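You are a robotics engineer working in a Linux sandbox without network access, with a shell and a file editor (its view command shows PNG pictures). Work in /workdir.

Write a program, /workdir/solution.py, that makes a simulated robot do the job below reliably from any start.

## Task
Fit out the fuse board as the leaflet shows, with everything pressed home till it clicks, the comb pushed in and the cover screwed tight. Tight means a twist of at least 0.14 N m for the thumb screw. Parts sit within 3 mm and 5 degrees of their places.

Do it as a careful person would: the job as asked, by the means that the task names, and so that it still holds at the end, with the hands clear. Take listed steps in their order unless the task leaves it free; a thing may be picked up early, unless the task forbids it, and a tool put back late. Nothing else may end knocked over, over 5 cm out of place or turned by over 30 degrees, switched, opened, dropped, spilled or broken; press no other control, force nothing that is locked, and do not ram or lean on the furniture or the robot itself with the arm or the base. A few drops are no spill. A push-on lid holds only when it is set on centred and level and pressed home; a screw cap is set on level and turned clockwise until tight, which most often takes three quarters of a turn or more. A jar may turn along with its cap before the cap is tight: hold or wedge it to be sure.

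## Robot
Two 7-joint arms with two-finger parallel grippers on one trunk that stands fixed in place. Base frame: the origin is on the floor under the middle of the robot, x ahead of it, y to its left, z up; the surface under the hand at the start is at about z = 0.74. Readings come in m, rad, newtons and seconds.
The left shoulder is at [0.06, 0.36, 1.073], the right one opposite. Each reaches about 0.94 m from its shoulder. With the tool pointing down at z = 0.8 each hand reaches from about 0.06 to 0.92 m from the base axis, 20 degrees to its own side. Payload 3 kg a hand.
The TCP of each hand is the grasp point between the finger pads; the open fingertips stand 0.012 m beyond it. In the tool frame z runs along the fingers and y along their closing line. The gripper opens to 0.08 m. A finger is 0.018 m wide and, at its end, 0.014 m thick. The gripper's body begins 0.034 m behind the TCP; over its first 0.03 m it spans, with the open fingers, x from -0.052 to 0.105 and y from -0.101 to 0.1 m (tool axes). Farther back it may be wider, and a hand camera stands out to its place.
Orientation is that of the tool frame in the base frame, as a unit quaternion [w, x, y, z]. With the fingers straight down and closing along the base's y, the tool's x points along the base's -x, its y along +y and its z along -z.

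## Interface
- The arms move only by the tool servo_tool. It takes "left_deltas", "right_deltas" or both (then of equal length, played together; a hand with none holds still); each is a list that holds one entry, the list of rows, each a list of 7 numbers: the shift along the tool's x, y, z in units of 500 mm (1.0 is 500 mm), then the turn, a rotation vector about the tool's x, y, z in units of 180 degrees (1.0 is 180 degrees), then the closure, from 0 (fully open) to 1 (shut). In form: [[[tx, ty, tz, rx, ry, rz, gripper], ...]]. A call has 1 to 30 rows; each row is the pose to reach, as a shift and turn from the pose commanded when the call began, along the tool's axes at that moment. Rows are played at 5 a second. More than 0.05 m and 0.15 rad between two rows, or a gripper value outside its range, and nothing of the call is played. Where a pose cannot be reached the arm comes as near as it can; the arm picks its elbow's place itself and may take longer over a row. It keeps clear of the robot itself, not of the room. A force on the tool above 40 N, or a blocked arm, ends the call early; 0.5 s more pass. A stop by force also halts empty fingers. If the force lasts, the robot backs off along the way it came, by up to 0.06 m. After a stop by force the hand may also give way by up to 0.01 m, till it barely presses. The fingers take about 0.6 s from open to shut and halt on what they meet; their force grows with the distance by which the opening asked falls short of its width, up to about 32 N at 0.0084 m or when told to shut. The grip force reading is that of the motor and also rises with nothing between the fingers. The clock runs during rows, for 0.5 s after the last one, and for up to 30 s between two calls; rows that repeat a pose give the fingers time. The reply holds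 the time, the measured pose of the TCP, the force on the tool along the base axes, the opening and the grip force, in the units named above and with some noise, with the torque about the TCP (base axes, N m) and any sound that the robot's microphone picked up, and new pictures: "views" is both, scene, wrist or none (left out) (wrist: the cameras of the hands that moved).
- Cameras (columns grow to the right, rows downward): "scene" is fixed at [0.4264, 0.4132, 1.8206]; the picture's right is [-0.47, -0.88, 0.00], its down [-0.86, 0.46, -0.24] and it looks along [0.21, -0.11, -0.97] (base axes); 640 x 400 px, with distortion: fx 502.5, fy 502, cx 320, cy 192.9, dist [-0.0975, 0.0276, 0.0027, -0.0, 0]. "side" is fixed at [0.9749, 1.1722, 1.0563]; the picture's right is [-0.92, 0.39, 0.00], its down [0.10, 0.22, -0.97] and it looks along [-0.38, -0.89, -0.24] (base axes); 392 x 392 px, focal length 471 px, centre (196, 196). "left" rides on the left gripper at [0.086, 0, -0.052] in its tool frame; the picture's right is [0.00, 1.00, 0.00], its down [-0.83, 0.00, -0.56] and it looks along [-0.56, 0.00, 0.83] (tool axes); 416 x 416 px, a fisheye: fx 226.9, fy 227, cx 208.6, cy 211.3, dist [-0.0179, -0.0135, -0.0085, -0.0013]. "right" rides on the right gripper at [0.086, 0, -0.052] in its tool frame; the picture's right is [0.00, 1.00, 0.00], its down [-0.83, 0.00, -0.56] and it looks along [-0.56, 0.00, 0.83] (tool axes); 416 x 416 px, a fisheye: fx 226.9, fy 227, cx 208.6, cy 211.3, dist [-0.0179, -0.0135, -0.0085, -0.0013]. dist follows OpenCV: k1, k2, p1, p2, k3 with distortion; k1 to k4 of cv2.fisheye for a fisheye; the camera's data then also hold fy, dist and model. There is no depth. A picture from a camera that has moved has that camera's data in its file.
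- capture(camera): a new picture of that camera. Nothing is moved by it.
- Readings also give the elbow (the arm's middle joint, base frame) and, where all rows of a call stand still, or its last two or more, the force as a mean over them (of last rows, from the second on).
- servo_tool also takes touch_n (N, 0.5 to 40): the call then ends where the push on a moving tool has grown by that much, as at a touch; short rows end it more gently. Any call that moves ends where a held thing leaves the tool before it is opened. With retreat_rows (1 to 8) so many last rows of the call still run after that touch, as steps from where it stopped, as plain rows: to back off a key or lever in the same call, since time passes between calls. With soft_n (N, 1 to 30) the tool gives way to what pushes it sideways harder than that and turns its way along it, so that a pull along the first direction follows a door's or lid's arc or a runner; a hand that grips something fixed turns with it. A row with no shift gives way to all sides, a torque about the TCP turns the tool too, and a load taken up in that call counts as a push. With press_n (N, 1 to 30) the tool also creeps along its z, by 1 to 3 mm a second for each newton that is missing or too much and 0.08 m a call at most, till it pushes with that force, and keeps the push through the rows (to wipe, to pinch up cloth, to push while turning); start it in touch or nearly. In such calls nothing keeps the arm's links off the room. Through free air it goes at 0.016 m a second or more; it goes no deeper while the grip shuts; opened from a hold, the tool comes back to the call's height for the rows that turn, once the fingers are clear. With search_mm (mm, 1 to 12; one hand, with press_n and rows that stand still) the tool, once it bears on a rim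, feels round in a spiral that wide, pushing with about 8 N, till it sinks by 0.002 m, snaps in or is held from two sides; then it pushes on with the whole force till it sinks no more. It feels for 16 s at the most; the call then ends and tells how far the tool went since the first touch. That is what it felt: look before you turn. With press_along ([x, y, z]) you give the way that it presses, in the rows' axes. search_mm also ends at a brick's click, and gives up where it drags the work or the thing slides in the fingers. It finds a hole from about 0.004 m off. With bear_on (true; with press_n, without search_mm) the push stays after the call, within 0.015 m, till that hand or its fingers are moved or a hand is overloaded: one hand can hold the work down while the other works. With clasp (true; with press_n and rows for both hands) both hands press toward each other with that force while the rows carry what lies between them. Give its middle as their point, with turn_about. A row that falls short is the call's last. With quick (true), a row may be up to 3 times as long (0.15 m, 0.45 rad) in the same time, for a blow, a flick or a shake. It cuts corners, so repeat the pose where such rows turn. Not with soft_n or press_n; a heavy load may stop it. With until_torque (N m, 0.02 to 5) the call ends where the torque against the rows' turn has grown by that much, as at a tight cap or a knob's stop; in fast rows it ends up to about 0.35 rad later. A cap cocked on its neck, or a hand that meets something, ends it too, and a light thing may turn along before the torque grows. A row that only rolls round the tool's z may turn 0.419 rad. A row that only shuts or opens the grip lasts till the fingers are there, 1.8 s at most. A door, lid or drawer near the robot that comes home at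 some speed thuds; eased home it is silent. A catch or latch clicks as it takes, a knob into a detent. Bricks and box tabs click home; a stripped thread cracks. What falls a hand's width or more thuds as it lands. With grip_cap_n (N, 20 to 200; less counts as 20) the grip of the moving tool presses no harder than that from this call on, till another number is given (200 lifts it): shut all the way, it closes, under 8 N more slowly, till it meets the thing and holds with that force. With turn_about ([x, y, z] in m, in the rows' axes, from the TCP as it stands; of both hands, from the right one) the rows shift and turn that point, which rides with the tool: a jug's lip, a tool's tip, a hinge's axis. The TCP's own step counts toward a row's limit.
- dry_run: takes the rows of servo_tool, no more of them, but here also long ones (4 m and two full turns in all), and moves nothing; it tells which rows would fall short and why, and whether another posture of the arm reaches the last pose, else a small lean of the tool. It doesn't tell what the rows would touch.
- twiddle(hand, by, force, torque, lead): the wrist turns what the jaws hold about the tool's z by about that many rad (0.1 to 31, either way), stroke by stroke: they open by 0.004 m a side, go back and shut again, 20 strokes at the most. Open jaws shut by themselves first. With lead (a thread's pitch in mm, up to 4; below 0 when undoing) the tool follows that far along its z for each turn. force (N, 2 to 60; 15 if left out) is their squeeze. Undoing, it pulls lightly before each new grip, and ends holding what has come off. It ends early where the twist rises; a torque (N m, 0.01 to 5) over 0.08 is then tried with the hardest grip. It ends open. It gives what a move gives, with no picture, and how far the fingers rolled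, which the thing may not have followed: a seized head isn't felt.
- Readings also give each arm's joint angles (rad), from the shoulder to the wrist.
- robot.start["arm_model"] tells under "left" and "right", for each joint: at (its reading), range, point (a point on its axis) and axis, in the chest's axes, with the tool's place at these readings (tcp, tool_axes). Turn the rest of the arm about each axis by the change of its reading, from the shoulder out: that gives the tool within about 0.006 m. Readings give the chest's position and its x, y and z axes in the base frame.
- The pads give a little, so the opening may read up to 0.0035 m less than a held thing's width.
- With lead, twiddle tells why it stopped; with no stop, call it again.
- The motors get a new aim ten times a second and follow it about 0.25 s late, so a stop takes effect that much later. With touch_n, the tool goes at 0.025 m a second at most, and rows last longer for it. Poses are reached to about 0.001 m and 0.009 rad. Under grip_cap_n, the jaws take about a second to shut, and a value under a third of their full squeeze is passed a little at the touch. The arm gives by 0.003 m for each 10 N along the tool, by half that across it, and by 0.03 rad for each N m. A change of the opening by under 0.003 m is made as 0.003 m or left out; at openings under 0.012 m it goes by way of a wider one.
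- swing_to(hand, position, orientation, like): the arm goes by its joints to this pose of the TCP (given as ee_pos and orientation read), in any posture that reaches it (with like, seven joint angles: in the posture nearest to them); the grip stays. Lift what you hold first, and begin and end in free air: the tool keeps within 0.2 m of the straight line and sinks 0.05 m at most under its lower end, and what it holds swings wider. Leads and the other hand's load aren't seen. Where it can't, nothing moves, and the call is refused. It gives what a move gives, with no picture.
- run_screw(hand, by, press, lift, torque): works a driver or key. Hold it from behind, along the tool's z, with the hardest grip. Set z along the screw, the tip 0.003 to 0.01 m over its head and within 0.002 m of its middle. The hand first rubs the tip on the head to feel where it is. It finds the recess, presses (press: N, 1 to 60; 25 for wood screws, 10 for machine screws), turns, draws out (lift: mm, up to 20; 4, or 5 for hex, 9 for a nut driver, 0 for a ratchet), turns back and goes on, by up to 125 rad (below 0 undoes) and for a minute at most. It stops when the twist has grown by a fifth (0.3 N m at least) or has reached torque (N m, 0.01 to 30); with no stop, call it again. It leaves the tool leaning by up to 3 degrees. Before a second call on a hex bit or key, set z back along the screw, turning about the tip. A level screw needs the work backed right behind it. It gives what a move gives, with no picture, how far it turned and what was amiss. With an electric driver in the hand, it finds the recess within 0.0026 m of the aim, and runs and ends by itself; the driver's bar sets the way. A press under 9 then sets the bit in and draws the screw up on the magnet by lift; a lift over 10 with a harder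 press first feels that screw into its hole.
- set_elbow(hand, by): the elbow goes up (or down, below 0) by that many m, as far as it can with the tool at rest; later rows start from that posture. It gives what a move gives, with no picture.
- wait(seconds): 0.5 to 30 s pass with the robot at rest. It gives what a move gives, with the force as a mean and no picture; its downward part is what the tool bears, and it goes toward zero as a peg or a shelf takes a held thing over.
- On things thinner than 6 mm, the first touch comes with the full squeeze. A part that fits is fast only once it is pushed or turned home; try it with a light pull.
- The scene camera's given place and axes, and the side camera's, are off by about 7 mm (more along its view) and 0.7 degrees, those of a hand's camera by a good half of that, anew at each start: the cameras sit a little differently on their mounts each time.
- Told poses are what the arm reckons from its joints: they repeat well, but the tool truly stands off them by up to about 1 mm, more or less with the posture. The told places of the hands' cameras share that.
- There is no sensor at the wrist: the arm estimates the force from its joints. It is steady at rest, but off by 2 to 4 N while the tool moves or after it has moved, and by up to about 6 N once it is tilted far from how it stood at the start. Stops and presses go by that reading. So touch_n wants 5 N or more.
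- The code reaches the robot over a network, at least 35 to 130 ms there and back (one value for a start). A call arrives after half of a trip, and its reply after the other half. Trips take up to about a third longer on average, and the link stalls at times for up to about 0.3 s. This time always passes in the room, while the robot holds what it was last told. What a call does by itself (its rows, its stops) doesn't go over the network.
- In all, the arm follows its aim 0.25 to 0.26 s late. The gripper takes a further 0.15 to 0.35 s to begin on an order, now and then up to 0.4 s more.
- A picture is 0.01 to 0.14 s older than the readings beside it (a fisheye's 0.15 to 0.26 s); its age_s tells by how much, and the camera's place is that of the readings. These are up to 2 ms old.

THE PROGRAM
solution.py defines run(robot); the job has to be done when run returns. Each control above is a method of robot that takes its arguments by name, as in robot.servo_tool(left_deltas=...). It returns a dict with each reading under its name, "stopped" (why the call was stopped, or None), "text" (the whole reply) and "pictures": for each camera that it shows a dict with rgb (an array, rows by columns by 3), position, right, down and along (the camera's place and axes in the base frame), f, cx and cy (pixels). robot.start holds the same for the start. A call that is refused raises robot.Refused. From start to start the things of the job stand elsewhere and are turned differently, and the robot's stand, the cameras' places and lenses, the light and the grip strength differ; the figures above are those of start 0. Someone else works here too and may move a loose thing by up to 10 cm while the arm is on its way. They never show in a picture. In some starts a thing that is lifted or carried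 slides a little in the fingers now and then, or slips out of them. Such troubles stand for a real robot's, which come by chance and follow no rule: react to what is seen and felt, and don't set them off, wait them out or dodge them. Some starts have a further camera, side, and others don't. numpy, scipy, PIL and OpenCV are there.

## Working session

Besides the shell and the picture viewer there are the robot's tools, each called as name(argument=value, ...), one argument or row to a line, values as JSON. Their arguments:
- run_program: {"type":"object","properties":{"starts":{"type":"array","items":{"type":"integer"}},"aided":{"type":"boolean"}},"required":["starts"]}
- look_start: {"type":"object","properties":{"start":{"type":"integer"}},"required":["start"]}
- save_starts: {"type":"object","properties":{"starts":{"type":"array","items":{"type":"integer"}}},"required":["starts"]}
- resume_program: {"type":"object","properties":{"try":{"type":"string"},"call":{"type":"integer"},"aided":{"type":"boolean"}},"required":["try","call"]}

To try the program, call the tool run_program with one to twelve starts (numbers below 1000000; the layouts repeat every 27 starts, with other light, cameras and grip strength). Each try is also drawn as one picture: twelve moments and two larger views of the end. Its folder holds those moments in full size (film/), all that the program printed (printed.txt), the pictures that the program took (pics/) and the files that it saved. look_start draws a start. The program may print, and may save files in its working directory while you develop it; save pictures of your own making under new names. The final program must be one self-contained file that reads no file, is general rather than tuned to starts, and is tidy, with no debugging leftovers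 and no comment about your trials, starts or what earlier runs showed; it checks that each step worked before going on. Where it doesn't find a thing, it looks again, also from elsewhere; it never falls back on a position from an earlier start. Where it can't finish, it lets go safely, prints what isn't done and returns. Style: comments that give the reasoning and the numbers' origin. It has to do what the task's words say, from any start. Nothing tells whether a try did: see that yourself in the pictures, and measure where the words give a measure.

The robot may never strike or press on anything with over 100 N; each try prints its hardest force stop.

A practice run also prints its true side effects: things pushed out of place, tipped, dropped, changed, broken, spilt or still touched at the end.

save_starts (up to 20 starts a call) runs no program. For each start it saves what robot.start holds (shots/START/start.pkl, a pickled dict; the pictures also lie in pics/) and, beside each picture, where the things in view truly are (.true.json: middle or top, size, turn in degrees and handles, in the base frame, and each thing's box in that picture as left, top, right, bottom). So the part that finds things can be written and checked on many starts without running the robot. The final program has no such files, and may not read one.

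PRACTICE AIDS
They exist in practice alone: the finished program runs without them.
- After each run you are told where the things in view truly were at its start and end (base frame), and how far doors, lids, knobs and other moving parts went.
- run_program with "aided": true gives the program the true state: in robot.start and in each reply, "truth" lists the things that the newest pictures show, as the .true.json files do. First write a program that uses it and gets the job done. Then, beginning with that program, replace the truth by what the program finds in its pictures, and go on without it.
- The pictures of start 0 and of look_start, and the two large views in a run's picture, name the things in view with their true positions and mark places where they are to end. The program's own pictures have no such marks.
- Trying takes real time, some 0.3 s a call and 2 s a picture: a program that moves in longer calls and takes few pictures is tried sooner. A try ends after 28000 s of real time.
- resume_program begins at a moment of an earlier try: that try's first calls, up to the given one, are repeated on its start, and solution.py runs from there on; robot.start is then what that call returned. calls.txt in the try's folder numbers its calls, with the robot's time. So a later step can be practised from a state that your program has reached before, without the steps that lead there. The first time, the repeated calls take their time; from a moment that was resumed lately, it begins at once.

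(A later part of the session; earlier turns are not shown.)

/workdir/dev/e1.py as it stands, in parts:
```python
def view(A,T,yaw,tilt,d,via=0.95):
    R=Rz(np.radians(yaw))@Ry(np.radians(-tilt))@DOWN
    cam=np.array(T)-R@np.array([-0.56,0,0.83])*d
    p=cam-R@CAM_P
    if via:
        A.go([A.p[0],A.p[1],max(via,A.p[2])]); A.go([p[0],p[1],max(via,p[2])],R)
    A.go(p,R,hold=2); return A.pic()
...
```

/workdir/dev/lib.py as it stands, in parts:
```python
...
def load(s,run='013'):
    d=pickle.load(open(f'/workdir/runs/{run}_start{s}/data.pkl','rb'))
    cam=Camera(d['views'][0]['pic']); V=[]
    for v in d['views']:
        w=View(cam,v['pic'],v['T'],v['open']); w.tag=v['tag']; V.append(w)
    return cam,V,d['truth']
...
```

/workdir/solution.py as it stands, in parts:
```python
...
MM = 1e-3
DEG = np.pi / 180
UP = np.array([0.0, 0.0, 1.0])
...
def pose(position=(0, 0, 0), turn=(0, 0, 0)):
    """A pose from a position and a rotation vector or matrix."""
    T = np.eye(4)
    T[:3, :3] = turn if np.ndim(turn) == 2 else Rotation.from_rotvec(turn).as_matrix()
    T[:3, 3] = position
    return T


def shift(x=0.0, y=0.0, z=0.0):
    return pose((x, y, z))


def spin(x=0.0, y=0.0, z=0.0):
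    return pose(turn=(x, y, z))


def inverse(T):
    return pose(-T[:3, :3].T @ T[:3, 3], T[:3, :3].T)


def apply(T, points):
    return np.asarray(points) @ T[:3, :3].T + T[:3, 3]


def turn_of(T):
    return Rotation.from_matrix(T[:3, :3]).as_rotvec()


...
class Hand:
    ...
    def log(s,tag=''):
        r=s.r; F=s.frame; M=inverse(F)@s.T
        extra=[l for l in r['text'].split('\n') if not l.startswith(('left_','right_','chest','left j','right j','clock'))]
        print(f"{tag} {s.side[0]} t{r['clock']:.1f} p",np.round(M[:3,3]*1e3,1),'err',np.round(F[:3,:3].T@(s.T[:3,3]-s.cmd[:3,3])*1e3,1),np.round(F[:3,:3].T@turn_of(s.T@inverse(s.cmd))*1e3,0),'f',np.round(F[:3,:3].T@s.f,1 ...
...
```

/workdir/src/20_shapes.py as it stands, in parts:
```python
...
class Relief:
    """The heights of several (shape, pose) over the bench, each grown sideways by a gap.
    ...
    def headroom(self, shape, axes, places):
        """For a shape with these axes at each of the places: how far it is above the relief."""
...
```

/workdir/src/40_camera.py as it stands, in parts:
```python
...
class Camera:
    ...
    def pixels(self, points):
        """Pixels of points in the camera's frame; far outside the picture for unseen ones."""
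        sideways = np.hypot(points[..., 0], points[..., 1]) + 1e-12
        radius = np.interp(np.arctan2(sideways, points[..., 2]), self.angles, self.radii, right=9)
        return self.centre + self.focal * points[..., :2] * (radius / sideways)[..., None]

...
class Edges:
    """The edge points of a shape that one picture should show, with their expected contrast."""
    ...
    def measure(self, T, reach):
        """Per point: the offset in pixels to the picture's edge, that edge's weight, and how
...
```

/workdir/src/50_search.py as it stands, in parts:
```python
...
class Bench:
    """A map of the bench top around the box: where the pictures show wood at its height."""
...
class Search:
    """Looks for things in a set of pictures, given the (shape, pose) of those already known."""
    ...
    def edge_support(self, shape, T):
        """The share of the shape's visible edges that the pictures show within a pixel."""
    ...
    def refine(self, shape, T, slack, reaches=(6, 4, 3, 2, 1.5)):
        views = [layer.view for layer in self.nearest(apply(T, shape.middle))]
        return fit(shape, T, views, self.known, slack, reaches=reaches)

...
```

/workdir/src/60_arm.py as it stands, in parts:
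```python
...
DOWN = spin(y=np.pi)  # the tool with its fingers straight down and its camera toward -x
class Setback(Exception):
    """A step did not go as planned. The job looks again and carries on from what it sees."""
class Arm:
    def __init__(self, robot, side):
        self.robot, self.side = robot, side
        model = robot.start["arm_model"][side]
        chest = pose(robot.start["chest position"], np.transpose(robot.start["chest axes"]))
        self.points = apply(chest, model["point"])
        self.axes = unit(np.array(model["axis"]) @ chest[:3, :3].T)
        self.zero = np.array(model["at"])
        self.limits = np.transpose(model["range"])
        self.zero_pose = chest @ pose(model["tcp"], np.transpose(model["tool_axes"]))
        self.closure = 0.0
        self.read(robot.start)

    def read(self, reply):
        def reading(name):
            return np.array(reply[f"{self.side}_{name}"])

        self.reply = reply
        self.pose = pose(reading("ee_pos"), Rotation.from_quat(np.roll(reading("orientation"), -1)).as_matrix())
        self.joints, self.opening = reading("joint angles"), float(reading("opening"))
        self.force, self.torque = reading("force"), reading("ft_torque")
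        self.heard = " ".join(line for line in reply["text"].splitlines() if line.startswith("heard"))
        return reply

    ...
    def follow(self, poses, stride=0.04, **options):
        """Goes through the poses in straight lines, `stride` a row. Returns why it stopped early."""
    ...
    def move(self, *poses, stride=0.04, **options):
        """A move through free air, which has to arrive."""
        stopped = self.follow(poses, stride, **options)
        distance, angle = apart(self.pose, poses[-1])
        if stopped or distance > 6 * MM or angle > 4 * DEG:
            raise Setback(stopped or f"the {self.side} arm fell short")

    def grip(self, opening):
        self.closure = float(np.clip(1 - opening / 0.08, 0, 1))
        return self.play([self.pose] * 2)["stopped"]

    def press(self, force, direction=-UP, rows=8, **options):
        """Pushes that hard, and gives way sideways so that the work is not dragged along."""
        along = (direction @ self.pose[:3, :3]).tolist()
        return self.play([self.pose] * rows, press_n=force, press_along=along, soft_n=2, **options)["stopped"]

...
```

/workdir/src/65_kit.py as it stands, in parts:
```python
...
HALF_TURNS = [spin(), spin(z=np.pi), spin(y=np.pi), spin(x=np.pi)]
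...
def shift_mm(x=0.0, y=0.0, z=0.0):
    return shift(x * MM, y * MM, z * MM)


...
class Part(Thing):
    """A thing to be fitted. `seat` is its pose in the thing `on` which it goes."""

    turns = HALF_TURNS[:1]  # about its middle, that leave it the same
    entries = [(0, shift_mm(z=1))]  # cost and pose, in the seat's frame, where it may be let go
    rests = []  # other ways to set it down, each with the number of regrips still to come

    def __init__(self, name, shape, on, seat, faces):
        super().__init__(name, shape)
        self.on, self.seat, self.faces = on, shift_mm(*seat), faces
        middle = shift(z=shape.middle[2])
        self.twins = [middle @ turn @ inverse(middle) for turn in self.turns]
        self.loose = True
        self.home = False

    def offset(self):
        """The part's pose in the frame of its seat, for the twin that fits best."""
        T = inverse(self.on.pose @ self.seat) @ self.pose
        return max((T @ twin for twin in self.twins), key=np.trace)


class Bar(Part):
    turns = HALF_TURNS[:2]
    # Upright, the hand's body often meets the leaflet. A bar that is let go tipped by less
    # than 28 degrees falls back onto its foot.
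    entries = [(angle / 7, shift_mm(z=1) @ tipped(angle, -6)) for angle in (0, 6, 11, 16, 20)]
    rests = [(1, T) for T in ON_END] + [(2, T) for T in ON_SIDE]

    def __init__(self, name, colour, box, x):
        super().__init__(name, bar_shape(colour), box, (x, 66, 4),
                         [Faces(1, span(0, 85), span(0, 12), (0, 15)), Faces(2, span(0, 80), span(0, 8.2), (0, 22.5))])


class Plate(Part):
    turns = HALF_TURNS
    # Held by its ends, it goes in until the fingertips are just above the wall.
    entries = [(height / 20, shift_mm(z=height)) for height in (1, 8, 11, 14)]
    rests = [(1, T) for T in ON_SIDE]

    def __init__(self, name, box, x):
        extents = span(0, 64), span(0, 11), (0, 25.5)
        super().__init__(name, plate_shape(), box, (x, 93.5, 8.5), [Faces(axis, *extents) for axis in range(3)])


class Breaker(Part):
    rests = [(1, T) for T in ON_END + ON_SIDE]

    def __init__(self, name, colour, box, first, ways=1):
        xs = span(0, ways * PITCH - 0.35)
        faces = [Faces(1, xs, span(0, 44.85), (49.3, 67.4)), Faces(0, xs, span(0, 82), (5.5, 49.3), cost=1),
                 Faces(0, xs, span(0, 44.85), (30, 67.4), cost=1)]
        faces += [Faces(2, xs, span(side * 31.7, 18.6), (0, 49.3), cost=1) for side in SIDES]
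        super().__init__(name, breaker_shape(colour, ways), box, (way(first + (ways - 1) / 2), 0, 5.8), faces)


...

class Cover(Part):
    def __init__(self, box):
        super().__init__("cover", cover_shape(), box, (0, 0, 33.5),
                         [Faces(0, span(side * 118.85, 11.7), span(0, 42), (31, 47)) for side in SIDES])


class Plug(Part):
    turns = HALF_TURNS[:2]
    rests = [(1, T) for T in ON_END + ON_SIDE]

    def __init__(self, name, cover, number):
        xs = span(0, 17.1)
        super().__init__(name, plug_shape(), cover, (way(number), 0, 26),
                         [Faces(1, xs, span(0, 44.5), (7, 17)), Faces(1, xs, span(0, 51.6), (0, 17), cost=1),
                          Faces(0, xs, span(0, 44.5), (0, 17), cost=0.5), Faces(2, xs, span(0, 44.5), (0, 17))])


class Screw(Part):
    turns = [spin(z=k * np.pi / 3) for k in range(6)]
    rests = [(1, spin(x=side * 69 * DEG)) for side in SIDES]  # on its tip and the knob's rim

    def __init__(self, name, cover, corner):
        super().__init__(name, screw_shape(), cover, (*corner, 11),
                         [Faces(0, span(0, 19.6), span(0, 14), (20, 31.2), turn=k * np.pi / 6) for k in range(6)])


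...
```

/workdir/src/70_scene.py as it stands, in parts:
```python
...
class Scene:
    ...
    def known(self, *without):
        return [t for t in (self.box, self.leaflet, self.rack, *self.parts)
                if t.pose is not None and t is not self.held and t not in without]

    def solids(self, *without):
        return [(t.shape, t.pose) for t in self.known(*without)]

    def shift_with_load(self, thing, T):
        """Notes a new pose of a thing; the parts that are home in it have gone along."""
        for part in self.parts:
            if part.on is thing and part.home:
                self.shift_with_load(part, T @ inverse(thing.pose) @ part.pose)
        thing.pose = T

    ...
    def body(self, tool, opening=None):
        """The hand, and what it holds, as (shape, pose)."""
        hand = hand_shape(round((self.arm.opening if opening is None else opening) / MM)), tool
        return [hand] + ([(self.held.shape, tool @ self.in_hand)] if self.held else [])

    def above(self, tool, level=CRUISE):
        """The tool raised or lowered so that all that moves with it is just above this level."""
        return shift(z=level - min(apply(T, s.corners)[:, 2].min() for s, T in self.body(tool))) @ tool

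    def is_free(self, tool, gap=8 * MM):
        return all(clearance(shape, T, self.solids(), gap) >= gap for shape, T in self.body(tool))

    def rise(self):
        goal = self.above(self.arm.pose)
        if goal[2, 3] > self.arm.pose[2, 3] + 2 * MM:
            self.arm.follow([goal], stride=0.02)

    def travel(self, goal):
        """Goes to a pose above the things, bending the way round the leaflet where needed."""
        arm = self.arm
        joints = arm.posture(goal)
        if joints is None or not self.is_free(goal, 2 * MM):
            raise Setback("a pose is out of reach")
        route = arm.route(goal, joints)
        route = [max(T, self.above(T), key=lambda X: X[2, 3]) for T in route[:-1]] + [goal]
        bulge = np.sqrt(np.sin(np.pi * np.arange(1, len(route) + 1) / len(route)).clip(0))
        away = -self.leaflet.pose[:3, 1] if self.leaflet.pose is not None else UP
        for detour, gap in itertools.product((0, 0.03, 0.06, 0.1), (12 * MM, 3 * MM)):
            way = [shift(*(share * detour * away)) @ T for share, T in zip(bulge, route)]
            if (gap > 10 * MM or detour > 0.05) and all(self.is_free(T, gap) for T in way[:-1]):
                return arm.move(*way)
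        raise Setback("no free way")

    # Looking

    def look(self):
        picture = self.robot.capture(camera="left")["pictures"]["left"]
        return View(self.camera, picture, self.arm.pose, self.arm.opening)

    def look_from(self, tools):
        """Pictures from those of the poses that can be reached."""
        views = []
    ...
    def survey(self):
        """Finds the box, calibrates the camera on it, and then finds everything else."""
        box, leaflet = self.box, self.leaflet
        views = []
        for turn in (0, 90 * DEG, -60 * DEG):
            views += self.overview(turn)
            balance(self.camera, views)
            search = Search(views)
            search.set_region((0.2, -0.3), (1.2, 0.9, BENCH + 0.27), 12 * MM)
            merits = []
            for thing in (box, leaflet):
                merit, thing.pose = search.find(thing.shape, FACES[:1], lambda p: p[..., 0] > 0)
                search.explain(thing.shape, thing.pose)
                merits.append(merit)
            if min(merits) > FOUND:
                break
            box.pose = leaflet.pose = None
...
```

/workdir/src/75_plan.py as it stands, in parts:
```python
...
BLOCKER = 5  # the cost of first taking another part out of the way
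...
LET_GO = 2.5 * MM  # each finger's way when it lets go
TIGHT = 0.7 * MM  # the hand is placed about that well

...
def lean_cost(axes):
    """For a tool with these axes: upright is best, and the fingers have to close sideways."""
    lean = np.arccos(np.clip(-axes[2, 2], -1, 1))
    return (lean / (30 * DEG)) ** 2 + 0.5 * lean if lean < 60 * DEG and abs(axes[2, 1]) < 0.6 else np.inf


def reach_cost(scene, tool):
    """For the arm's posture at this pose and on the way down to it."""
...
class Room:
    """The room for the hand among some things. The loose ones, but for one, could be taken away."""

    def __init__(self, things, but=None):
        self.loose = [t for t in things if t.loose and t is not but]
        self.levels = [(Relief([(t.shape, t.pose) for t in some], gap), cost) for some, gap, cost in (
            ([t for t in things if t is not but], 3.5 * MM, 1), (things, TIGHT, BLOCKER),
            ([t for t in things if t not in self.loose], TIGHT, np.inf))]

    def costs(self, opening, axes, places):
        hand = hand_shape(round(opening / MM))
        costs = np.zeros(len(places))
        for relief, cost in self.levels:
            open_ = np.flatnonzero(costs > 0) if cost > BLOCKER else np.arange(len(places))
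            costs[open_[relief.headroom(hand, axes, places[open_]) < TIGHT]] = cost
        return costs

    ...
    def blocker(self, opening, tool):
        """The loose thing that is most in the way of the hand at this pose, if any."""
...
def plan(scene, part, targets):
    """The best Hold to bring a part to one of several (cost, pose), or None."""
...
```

```bash
cd /workdir && cat dev/e7.py; python - <<'EOF'
import pickle,numpy as np
for s in range(0,27):
    d=pickle.load(open(f'shots/{s}/start.pkl','rb'))
    print(s,np.round(d['left_ee_pos'],2),np.round(d['left_orientation'],2),np.round(d['right_ee_pos'],2),np.round(d['right_orientation'],2),d['chest position'][2],list(d['pictures']))
EOF
```

```text
import pickle
def run(robot):
    L=Hand(robot,'left'); R=Hand(robot,'right'); data=[]
    up=lambda T,z: pose([T[0,3],T[1,3],z],T[:3,:3])
    R.go(up(R.cmd,1.1),quiet=True); R.go(pose((.35,-.45,1.1),(0,0,0))@DOWN,quiet=True)
    L.go(up(L.cmd,1.08),quiet=True)
    def shot(T,tag):
        r=L.go(T,hold=1,quiet=True,views='wrist')
        data.append(dict(tag=tag,T=L.T,q=L.q,open=L.open,pic=r['pictures']['left'],truth=r['truth']))
    for rad,az in ((.45,30),(.7,22),(.7,0),(.45,0),(.45,-30),(.45,-60),(.7,-45),(.7,-22)):
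        a=az*DEG; shot(pose((.06+rad*np.cos(a),.36+rad*np.sin(a),1.08),(0,0,a))@DOWN,'high')
    tr=robot.start['truth']; b=[t for t in tr if 'box' in t['name']][0]; B=at(*b['centre'][:2],b['yaw'])
    L.go(B@tool(0,-60,340,90),quiet=True)
    for x,y,z,yaw,tx,ty in ((0,0,170,90,0,0),(0,-10,130,170,0,0),(0,-10,130,10,0,0),(0,-30,130,90,25,0),(0,-30,130,90,-25,0),(0,-60,130,90,0,25),(0,20,130,90,0,-20)):
        shot(B@tool(x,y,z,yaw)@spin(x=tx*DEG,y=ty*DEG),'box')
    L.go(B@tool(0,-60,150,90),quiet=True)
    for x,y in ((-280,-60),(-330,-150),(-200,-150),(-80,-170),(40,-190),(170,-230),(190,-110),(300,-90),(200,-10),(300,0)):
        shot(B@tool(x,y,130,90),'low')
    pickle.dump(dict(views=data,truth=tr),open('data.pkl','wb'))
0 [0.49 0.5  1.04] [0. 0. 1. 0.] [ 0.64 -0.03  1.02] [0. 0. 1. 0.] 1.0728 ['scene', 'right', 'left', 'side']
1 [0.49 0.47 0.99] [0. 0. 1. 0.] [0.48 0.04 1.03] [ 0. -0.  1.  0.] 1.073 ['scene', 'right', 'left', 'side']
2 [0.41 0.53 1.01] [-0.  0.  1.  0.] [0.41 0.04 1.05] [-0.  0.  1. -0.] 1.073 ['scene', 'right', 'left', 'side']
3 [0.43 0.44 1.01] [0. 0. 1. 0.] [0.41 0.04 1.07] [-0.  0.  1. -0.] 1.0731 ['scene', 'right', 'left', 'side']
4 [0.46 0.48 1.04] [0. 0. 1. 0.] [0.48 0.03 1.03] [0. 0. 1. 0.] 1.0731 ['scene', 'right', 'left', 'side']
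5 [0.38 0.44 1.09] [0. 0. 1. 0.] [0.61 0.04 1.01] [ 0. -0.  1.  0.] 1.073 ['scene', 'right', 'left', 'side']
6 [0.4  0.41 1.02] [0. 0. 1. 0.] [ 0.55 -0.03  0.99] [ 0. -0.  1. -0.] 1.0732 ['scene', 'right', 'left', 'side']
7 [0.44 0.5  0.99] [0. 0. 1. 0.] [0.48 0.02 1.03] [0. 0. 1. 0.] 1.073 ['scene', 'right', 'left', 'side']
8 [0.47 0.47 0.99] [0. 0. 1. 0.] [0.48 0.03 1.07] [0. 0. 1. 0.] 1.073 ['scene', 'right', 'left', 'side']
9 [0.46 0.45 0.99] [-0. -0.  1.  0.] [ 0.66 -0.    0.99] [0. 0. 1. 0.] 1.073 ['scene', 'right', 'left', 'side']
10 [0.41 0.38 1.02] [0. 0. 1. 0.] [0.53 0.   0.99] [-0.  0.  1.  0.] 1.0731 ['scene', 'right', 'left', 'side']
11 [0.41 0.53 0.98] [-0. -0.  1. -0.] [ 0.59 -0.03  1.03] [0. 0. 1. 0.] 1.0731 ['scene', 'right', 'left', 'side']
12 [0.45 0.43 1.04] [0. 0. 1. 0.] [0.55 0.02 1.06] [0. 0. 1. 0.] 1.0729 ['scene', 'right', 'left', 'side']
13 [0.46 0.49 1.05] [0. 0. 1. 0.] [0.48 0.07 1.03] [0. 0. 1. 0.] 1.073 ['scene', 'right', 'left', 'side']
14 [0.43 0.46 1.  ] [0. 0. 1. 0.] [0.6  0.02 1.07] [ 0.  0.  1. -0.] 1.0731 ['scene', 'right', 'left', 'side']
15 [0.4  0.38 1.04] [0. 0. 1. 0.] [ 0.57 -0.02  1.07] [ 0. -0.  1. -0.] 1.073 ['scene', 'right', 'left', 'side']
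16 [0.45 0.42 0.99] [0. 0. 1. 0.] [ 0.55 -0.01  1.05] [0. 0. 1. 0.] 1.073 ['scene', 'right', 'left', 'side']
17 [0.39 0.46 1.01] [ 0. -0.  1.  0.] [0.52 0.02 1.06] [-0.  0.  1.  0.] 1.073 ['scene', 'right', 'left', 'side']
18 [0.48 0.46 1.06] [-0.  0.  1. -0.] [0.65 0.   0.98] [0. 0. 1. 0.] 1.073 ['scene', 'right', 'left', 'side']
19 [0.42 0.53 0.99] [0. 0. 1. 0.] [ 0.41 -0.03  1.09] [0. 0. 1. 0.] 1.073 ['scene', 'right', 'left', 'side']
20 [0.47 0.51 1.  ] [0. 0. 1. 0.] [0.48 0.04 1.04] [0. 0. 1. 0.] 1.0729 ['scene', 'right', 'left', 'side']
21 [0.46 0.5  1.03] [-0.  0.  1. -0.] [0.6  0.02 1.03] [0. 0. 1. 0.] 1.0729 ['scene', 'right', 'left', 'side']
22 [0.37 0.38 1.02] [0. 0. 1. 0.] [0.48 0.03 1.  ] [0. 0. 1. 0.] 1.073 ['scene', 'right', 'left', 'side']
23 [0.39 0.52 0.98] [0. 0. 1. 0.] [0.41 0.05 1.09] [0. 0. 1. 0.] 1.073 ['scene', 'right', 'left', 'side']
24 [0.4  0.45 1.02] [-0.  0.  1.  0.] [ 0.48 -0.02  1.04] [0. 0. 1. 0.] 1.073 ['scene', 'right', 'left', 'side']
25 [0.41 0.39 1.03] [0. 0. 1. 0.] [0.61 0.01 0.99] [0. 0. 1. 0.] 1.073 ['scene', 'right', 'left', 'side']
26 [0.42 0.55 1.08] [-0.  0.  1.  0.] [ 0.53 -0.04  1.07] [0. 0. 1. 0.] 1.073 ['scene', 'right', 'left', 'side']
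```

```bash
cd /workdir && python - <<'EOF'
s=open('src/70_scene.py').read()
a=s.index('    def is_free('); b=s.index('    def rise(')
s=s[:a]+'''    def is_free(self, tool, relief):
        return all(relief.headroom(shape, T[:3, :3], T[None, :3, 3])[0] > 2 * MM for shape, T in self.body(tool))

'''+s[b:]
a=s.index('        if joints is None or not self.is_free'); b=s.index('    # Looking')
s=s[:a]+'''        wide, narrow = (Relief(self.solids(), gap) for gap in (12 * MM, 1 * MM))
        if joints is None or not self.is_free(goal, narrow):
            raise Setback("a pose is out of reach")
        route = arm.route(goal, joints)
        route = [max(T, self.above(T), key=lambda X: X[2, 3]) for T in route[:-1]] + [goal]
        bulge = np.sqrt(np.sin(np.pi * np.arange(1, len(route) + 1) / len(route)).clip(0))
        away = -self.leaflet.pose[:3, 1] if self.leaflet.pose is not None else UP
        for relief, detour in itertools.product((wide, narrow), (0, 0.03, 0.06, 0.1)):
            way = [shift(*(share * detour * away)) @ T for share, T in zip(bulge, route)]
            if all(self.is_free(T, relief) for T in way[:-1]):
                return arm.move(*way)
        raise Setback("no free way")

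    def descend(self, goal, force=8):
        """Goes to a pose among the things, feeling its way. Returns how far it stayed short."""
        stopped = self.arm.follow([goal], touch_n=force)
        if stopped and "changed by as much" not in stopped:
            raise Setback(stopped)
        return np.linalg.norm(goal[:3, 3] - self.arm.pose[:3, 3])

'''+s[b:]
s=s.replace('''        box, leaflet = self.box, self.leaflet
        views = []
''','''        box, leaflet = self.box, self.leaflet
        # Both hands go up above the leaflet, and the right one out of the way to its own side.
        for arm in (self.helper, self.arm):
            arm.move(shift(z=BENCH + 0.35 - arm.pose[2, 3]) @ arm.pose)
        self.helper.move(shift(*self.helper.points[0, :2], BENCH + 0.35) @ shift(0.3, -0.1) @ DOWN)
        views = []
''')
open('src/70_scene.py','w').write(s)

s=open('src/60_arm.py').read()
s=s.replace('''        self.heard = " ".join(line for line in reply["text"].splitlines() if line.startswith("heard"))
''','''        self.heard += " ".join(line for line in reply["text"].splitlines() if line.startswith("heard"))
''').replace('''        self.closure = 0.0
''','''        self.closure, self.heard = 0.0, ""
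''')
s=s.replace('''    def grip(self, opening):
        self.closure = float(np.clip(1 - opening / 0.08, 0, 1))
''','''    def set_opening(self, opening):
        """The fingers go to this opening during the next move."""
        self.closure = float(np.clip(1 - opening / 0.08, 0, 1))

    def grip(self, opening):
        self.set_opening(opening)
''')
open('src/60_arm.py','w').write(s)

s=open('src/75_plan.py').read()
s=s.replace('''    def __init__(self, things, but=None):
''','''    def __init__(self, things, but=None, tight=TIGHT):
        self.tight = tight
''').replace("(things, TIGHT, BLOCKER)","(things, tight, BLOCKER)").replace("self.loose], TIGHT, np.inf)","self.loose], tight, np.inf)").replace("places[open_]) < TIGHT]","places[open_]) < self.tight]")
s=s.replace("TIGHT = 0.7 * MM  # the hand is placed about that well","TIGHT = 1 * MM  # the hand is placed to within that")
open('src/75_plan.py','w').write(s)

s=open('src/65_kit.py').read()
s=s.replace('''    rests = []  # other ways''','''    poise = 6  # mm above its seat, it is still clear of all that it could catch on
    aside = 0  # it comes down that many mm to the right of its seat
    rests = []  # other ways''')
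s=s.replace('''class Bar(Part):
    turns = HALF_TURNS[:2]
''','''class Bar(Part):
    turns = HALF_TURNS[:2]
    thumb = 22.5, 90, 36
''')
s=s.replace('''class Plate(Part):
    turns = HALF_TURNS
''','''class Plate(Part):
    turns = HALF_TURNS
    thumb = 25.5, 90, 16
    poise = 28
''')
s=s.replace('''class Breaker(Part):
''','''class Breaker(Part):
    thumb = 49.3, 0, 51
    poise, aside = 9, 3
''')
s=s.replace('''class Cover(Part):
''','''class Cover(Part):
    poise = 33

''')
s=s.replace('''class Plug(Part):
    turns = HALF_TURNS[:2]
''','''class Plug(Part):
    turns = HALF_TURNS[:2]
    thumb = 17, 0, 10
    poise, aside = 8, 1.5
''')
s=s.replace('''class Screw(Part):
''','''class Screw(Part):
    poise = 23
''')
open('src/65_kit.py','w').write(s)
EOF
cat > src/80_job.py <<'EOF'


# --------------------------------------------------------------------------------------
# The job.
# --------------------------------------------------------------------------------------

GRIPPED = (0.01, 0.0003, 0.01, 0.003, 0.2, 0.003)  # a held part can only slide and turn between the pads


class Job(Scene):
    def recheck(self, part, views, slack=LYING):
        search = Search(views, self.solids(part))
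        T = search.refine(part.shape, part.pose, slack)
        merit = search.merit(part.shape, T)
        note("recheck", part.name, merit=merit, moved=mm(inverse(part.pose) @ T))
        snap(views[-1], part.shape, T, self.solids(part))
        if merit < 0.4:
            raise Setback(f"the {part.name} is not where it was")
        part.pose = T

    def track(self, base, views):
        load = [p for p in self.parts if p.on is base and p.home]
        others = self.solids(base) + self.body(self.arm.pose)[1:]
        T = fit(base.shape, base.pose, views, others)
        note("track", base.name, moved=mm(inverse(base.pose) @ T))
        self.shift_with_load(base, T)

    def check_hold(self, view):
        part, tool = self.held, self.arm.pose
        if self.arm.opening < self.width - 4 * MM:
            self.held = part.pose = None
            raise Setback(f"the {part.name} slipped out")
        search = Search([view], self.solids())
        T = fit(part.shape, tool @ self.in_hand, [view], self.solids(), GRIPPED, tool)
        note("hold", part.name, merit=search.merit(part.shape, T), edges=search.edge_support(part.shape, T),
             moved=mm(inverse(tool) @ T @ inverse(self.in_hand)), opening=self.arm.opening * 1e3)
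        snap(view, part.shape, T, self.solids())
        self.in_hand = inverse(tool) @ T

    def pick(self, part, hold):
        arm = self.arm
        arm.set_opening(hold.opening)
        self.travel(self.above(part.pose @ hold.grasp))
        views = []
        for height in (25 * MM, 0):
            views.append(self.look())
            self.recheck(part, views)
            if self.descend(shift(z=height) @ part.pose @ hold.grasp) > 2.5 * MM:
                raise Setback(f"the hand met something on its way to the {part.name}")
        self.in_hand = inverse(arm.pose) @ part.pose
        arm.grip(0)
        note("gripped", opening=arm.opening * 1e3, width=hold.width * 1e3, off=mm(self.in_hand @ hold.grasp))
        if abs(arm.opening + MM - hold.width) > 3 * MM:
            arm.grip(hold.opening)
            raise Setback(f"the fingers missed the {part.name}")
        self.held, self.width, self.in_hand = part, hold.width, inverse(hold.grasp)
        self.rise()

    def best_target(self, targets):
        room = Room(self.known(), tight=0.3 * MM)
        best, chosen = np.inf, None
        for cost, T in targets:
            tool = T @ inverse(self.in_hand)
            cost += lean_cost(tool[:3, :3])
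            if cost < best:
                crowding = room.cost(self.width + 2 * LET_GO, tool)
                cost += np.inf if crowding >= BLOCKER else crowding + reach_cost(self, tool)
                if cost < best:
                    best, chosen = cost, T
        return chosen

    def seats(self, part):
        return [(cost, part.on.pose @ part.seat @ entry @ twin) for cost, entry in part.entries for twin in part.twins]

    def let_go(self):
        part, arm = self.held, self.arm
        part.pose = arm.pose @ self.in_hand
        self.held = None
        arm.grip(self.width + 2 * LET_GO)
        self.rise()

    def insert(self, part, T):
        arm, base = self.arm, part.on
        entry = inverse(base.pose) @ T
        height = apply(entry, part.shape.corners)[:, 2].min() - part.seat[2, 3]
        lift = part.poise * MM - height

        def tool(x, z):
            return base.pose @ shift(x, 0, z) @ entry @ inverse(self.in_hand)

        self.travel(self.above(tool(part.aside * MM, 0)))
        views = []
        for x in (part.aside * MM, 0):
            views.append(self.look())
            self.check_hold(views[-1])
            self.track(base, views)
            if self.descend(tool(x, lift)) > 1.5 * MM:
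                raise Setback(f"the {part.name} met something on its way")
        arm.heard = ""
        direct = height < 2 * MM and entry[2, 2] ** 2 > 0.999
        short = self.descend(tool(0, -4 * MM if height < 2 * MM else 0), 6)
        part.pose = arm.pose @ self.in_hand
        note("lowered", offset=mm(part.offset()), short=short * 1e3, direct=direct)
        if direct and hasattr(part, "thumb"):
            arm.press(28)
            part.pose = arm.pose @ self.in_hand
            note("pressed", offset=mm(part.offset()), heard=arm.heard)
            arm.press(2)
        self.let_go()
        part.home = "snap" in arm.heard

    def press_home(self, part):
        arm = self.arm
        height, turn, opening = part.thumb
        arm.set_opening(opening * MM)

        def tool():
            offset = part.offset()
            return part.on.pose @ part.seat @ shift(*offset[:2, 3] * (part.aside > 0), offset[2, 3]) @ shift_mm(z=height + 12) @ spin(z=turn * DEG) @ DOWN

        self.travel(self.above(tool()))
        views = [self.look()]
        self.track(part.on, views)
        self.recheck(part, views, LOOSE)
        note("before press", offset=mm(part.offset()))
        arm.heard = ""
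        self.descend(shift(z=-0.03) @ tool(), 6)
        note("touch", tool=mm(inverse(part.on.pose @ part.seat) @ arm.pose))
        arm.press(28)
        note("pressed", tool=mm(inverse(part.on.pose @ part.seat) @ arm.pose), heard=arm.heard)
        arm.press(2)
        self.rise()
        part.home = "snap" in arm.heard

    def fit_part(self, part):
        hold = plan(self, part, self.seats(part))
        note("plan", part.name, grasp=mm(hold.grasp), opening=hold.opening * 1e3, blocker=hold.blocker and hold.blocker.name)
        self.pick(part, hold)
        self.insert(part, self.best_target(self.seats(part)))
        if not part.home and hasattr(part, "thumb"):
            self.press_home(part)
        views = [self.look()]
        self.track(part.on, views)
        self.recheck(part, views, LOOSE)
        note("after", offset=mm(part.offset()), home=part.home)
        part.loose = False
EOF
cat > dev/dbg.py <<'EOF'

# ---- development only
import pickle, time, traceback, base64
np.set_printoptions(precision=1, suppress=True, linewidth=220)
class Dbg: robot=None; truth=[]; n=0; k=0; clock=0; log=None
def mm(T): return np.r_[T[:3,3]*1e3, turn_of(T)/DEG].round(1)
def out(line,show=False):
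    if Dbg.log is None: Dbg.log=open('log.txt','w')
    Dbg.log.write(line+'\n'); Dbg.log.flush()
    if show: print(line)
def note(*a,show=False,**k):
    out(f'#{Dbg.n} '+' '.join(map(str,a))+' '+' '.join(f'{n}={round(float(v),2) if isinstance(v,(float,np.floating)) else v}' for n,v in k.items()),show)
def snap(view,shape,T,others=(),k=2):
    im=cv2.resize(view.rgb[...,::-1].astype(np.uint8),None,fx=k,fy=k,interpolation=cv2.INTER_CUBIC)
    e=Edges(view,shape,T,others)
    if len(e.points):
        o,w,_=e.measure(T,2)
        for p,oo,ww in zip(view.camera.pixels(apply(inverse(view.pose)@T,e.points)),o,w):
            cv2.circle(im,tuple(int(x) for x in ((p+.5)*k-.5)*8),5,(0,255,0) if ww>.2 and abs(oo)<1 else (255,0,255),-1,cv2.LINE_AA,3)
    Dbg.k+=1; cv2.imwrite(f'fit_{Dbg.n:04d}_{Dbg.k:03d}.jpg',im[::-1,::-1])
class Spy:
    def __init__(s,robot): s.r=robot; s.start=robot.start; s.Refused=robot.Refused; Dbg.truth=robot.start.get('truth',[])
    def __getattr__(s,name):
        f=getattr(s.r,name)
        def call(**k):
            r=f(**k); Dbg.n+=1
            if r.get('pictures') and 'truth' in r: Dbg.truth=r['truth']
            if 'clock' in r:
                Dbg.clock=r['clock']
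                side='right' if 'right_deltas' in k or k.get('hand')=='right' else 'left'
                extra=[l[:150] for l in r['text'].split('\n') if l and not l.startswith(('left_','right_','chest','left j','right j','clock'))]
                extra=[l.replace('the force on the tool changed by as much as was asked','TOUCH')[:(45 if 'changed by' in l else 150)] for l in extra]
                out(f"   {Dbg.n} {name[:5]} {side[0]} t{r['clock']:.0f} {({a:b for a,b in k.items() if 'deltas' not in a and a!='press_along'})} p{np.array(r[side+'_ee_pos'])*1e3} f{np.array(r.get(side+'_mean force',r[side+'_force']))} o{r[side+'_opening']*1e3:.1f} {extra or ''}")
            return r
        return call
def save_state(job,name):
    st=dict(n=Dbg.n,err=job.camera.error,gain=job.camera.gain,bench=None if job.bench is None else dict(job.bench.__dict__),
      things=[(t.pose,t.loose,getattr(t,'home',None)) for t in (job.box,job.leaflet,job.rack,*job.parts)],closure=job.arm.closure)
    pickle.dump(st,open(f'state_{name}.pkl','wb')); note('STATE',name)
def load_state(job,st):
    Dbg.n=st['n']; job.camera.error=st['err']; job.camera.gain=st['gain']; job.arm.closure=st['closure']
    job.bench=Bench.__new__(Bench); job.bench.__dict__.update(st['bench'])
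    for t,(T,l,h) in zip((job.box,job.leaflet,job.rack,*job.parts),st['things']):
        t.pose,t.loose=T,l
        if h is not None: t.home=h
EOF
cat > dev/m1.py <<'EOF'
def run(robot):
    job=Job(Spy(robot)); t0=time.time()
    try:
        job.survey(); save_state(job,'survey')
        for p in job.parts: note(p.name, None if p.pose is None else mm(inverse(job.box.pose)@p.pose))
        for i,p in enumerate(job.parts[:12]):
            job.fit_part(p); save_state(job,str(i)); print(p.name,p.home,mm(p.offset()),round(time.time()-t0))
    except Exception: print(traceback.format_exc()[-700:])
EOF
cat src/*.py dev/dbg.py dev/m1.py > solution.py; python -c "exec(open('solution.py').read())"
```

```text
(no output)
```

run_program(
  starts=[2],
)

```text
start 2: the program ran to its end; ended at 217 s after 118 calls; force stops 0; side effects: none; picture: runs/014_start2/film.png
truly, at the start (base frame, m): fuse board box middle [0.702, 0.245, 0.771], turned -147.0 degrees; comb busbar middle [0.552, 0.341, 0.748], turned -115.0 degrees; cable entry plate middle [0.599, 0.477, 0.753], turned -134.0 degrees; cable entry plate middle [0.661, 0.425, 0.753], turned -134.0 degrees; fuse board cover middle [0.927, 0.495, 0.763], turned -134.0 degrees; red main switch middle [0.567, -0.027, 0.778], turned -141.0 degrees; blue residual current switch middle [0.611, 0.059, 0.778], turned -159.0 degrees; yellow twenty-five amp breaker middle [0.399, 0.071, 0.778], turned -136.0 degrees; blue twenty amp breaker middle [0.51, 0.177, 0.778], turned -145.0 degrees; grey sixteen amp breaker middle [0.361, 0.016, 0.778], turned -136.0 degrees; grey sixteen amp breaker middle [0.486, 0.123, 0.778], turned -129.0 degrees; red ten amp breaker middle [0.435, 0.09, 0.778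], turned -140.0 degrees; green six amp breaker middle [0.46, -0.074, 0.778], turned -160.0 degrees; blue neutral bar middle [0.427, 0.248, 0.752], turned -143.0 degrees; green earth bar middle [0.309, 0.172, 0.752], turned -142.0 degrees; blanking plug middle [0.659, 0.499, 0.748], turned -135.0 degrees
truly, at the end (base frame, m): fuse board box middle [0.697, 0.247, 0.771], turned -148.0 degrees; comb busbar middle [0.552, 0.341, 0.748], turned -115.0 degrees; cable entry plate middle [0.705, 0.141, 0.761], turned -148.0 degrees; cable entry plate middle [0.789, 0.195, 0.761], turned -148.0 degrees; fuse board cover middle [0.927, 0.495, 0.763], turned -134.0 degrees; red main switch middle [0.567, -0.027, 0.778], turned -141.0 degrees; blue residual current switch middle [0.611, 0.059, 0.778], turned -159.0 degrees; yellow twenty-five amp breaker middle [0.399, 0.071, 0.778], turned -136.0 degrees; blue twenty amp breaker middle [0.51, 0.177, 0.778], turned -145.0 degrees; grey sixteen amp breaker middle [0.361, 0.016, 0.778], turned -136.0 degrees; grey sixteen amp breaker middle [0.486, 0.123, 0.778], turned -129.0 degrees; red ten amp breaker middle [0.435, 0.09, 0.778], turned -140.0 degrees; green six amp breaker middle [0.46, -0.074, 0.778], turned -160.0 degrees; blue neutral bar middle [0.777, 0.219, 0.756], turned -148.0 degrees; green earth bar middle [0.689, 0.163, 0.756], turned -148.0 degrees; blanking plug middle [0.659, 0.499, 0.748], turned -135.0 degrees
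neutral bar True [-3.2 -2.9  8.6 -7.8  4.6 -0. ] 85
earth bar True [-4.1 -3.3  6.6 -8.4  3.4  0.6] 107
left entry plate False [  0.4  -0.7  19.1   5.9 -10.2  -6.2] 137
Traceback (most recent call last):
  File "solution.py", line 1645, in run
    job.fit_part(p); save_state(job,str(i)); print(p.name,p.home,mm(p.offset()),round(time.time()-t0))
    ~~~~~~~~~~~~^^^
  File "solution.py", line 1591, in fit_part
    self.recheck(part, views, LOOSE)
    ~~~~~~~~~~~~^^^^^^^^^^^^^^^^^^^^
  File "solution.py", line 1465, in recheck
    raise Setback(f"the {part.name} is not where it was")
<run_path>.Setback: the right entry plate is not where it was
```

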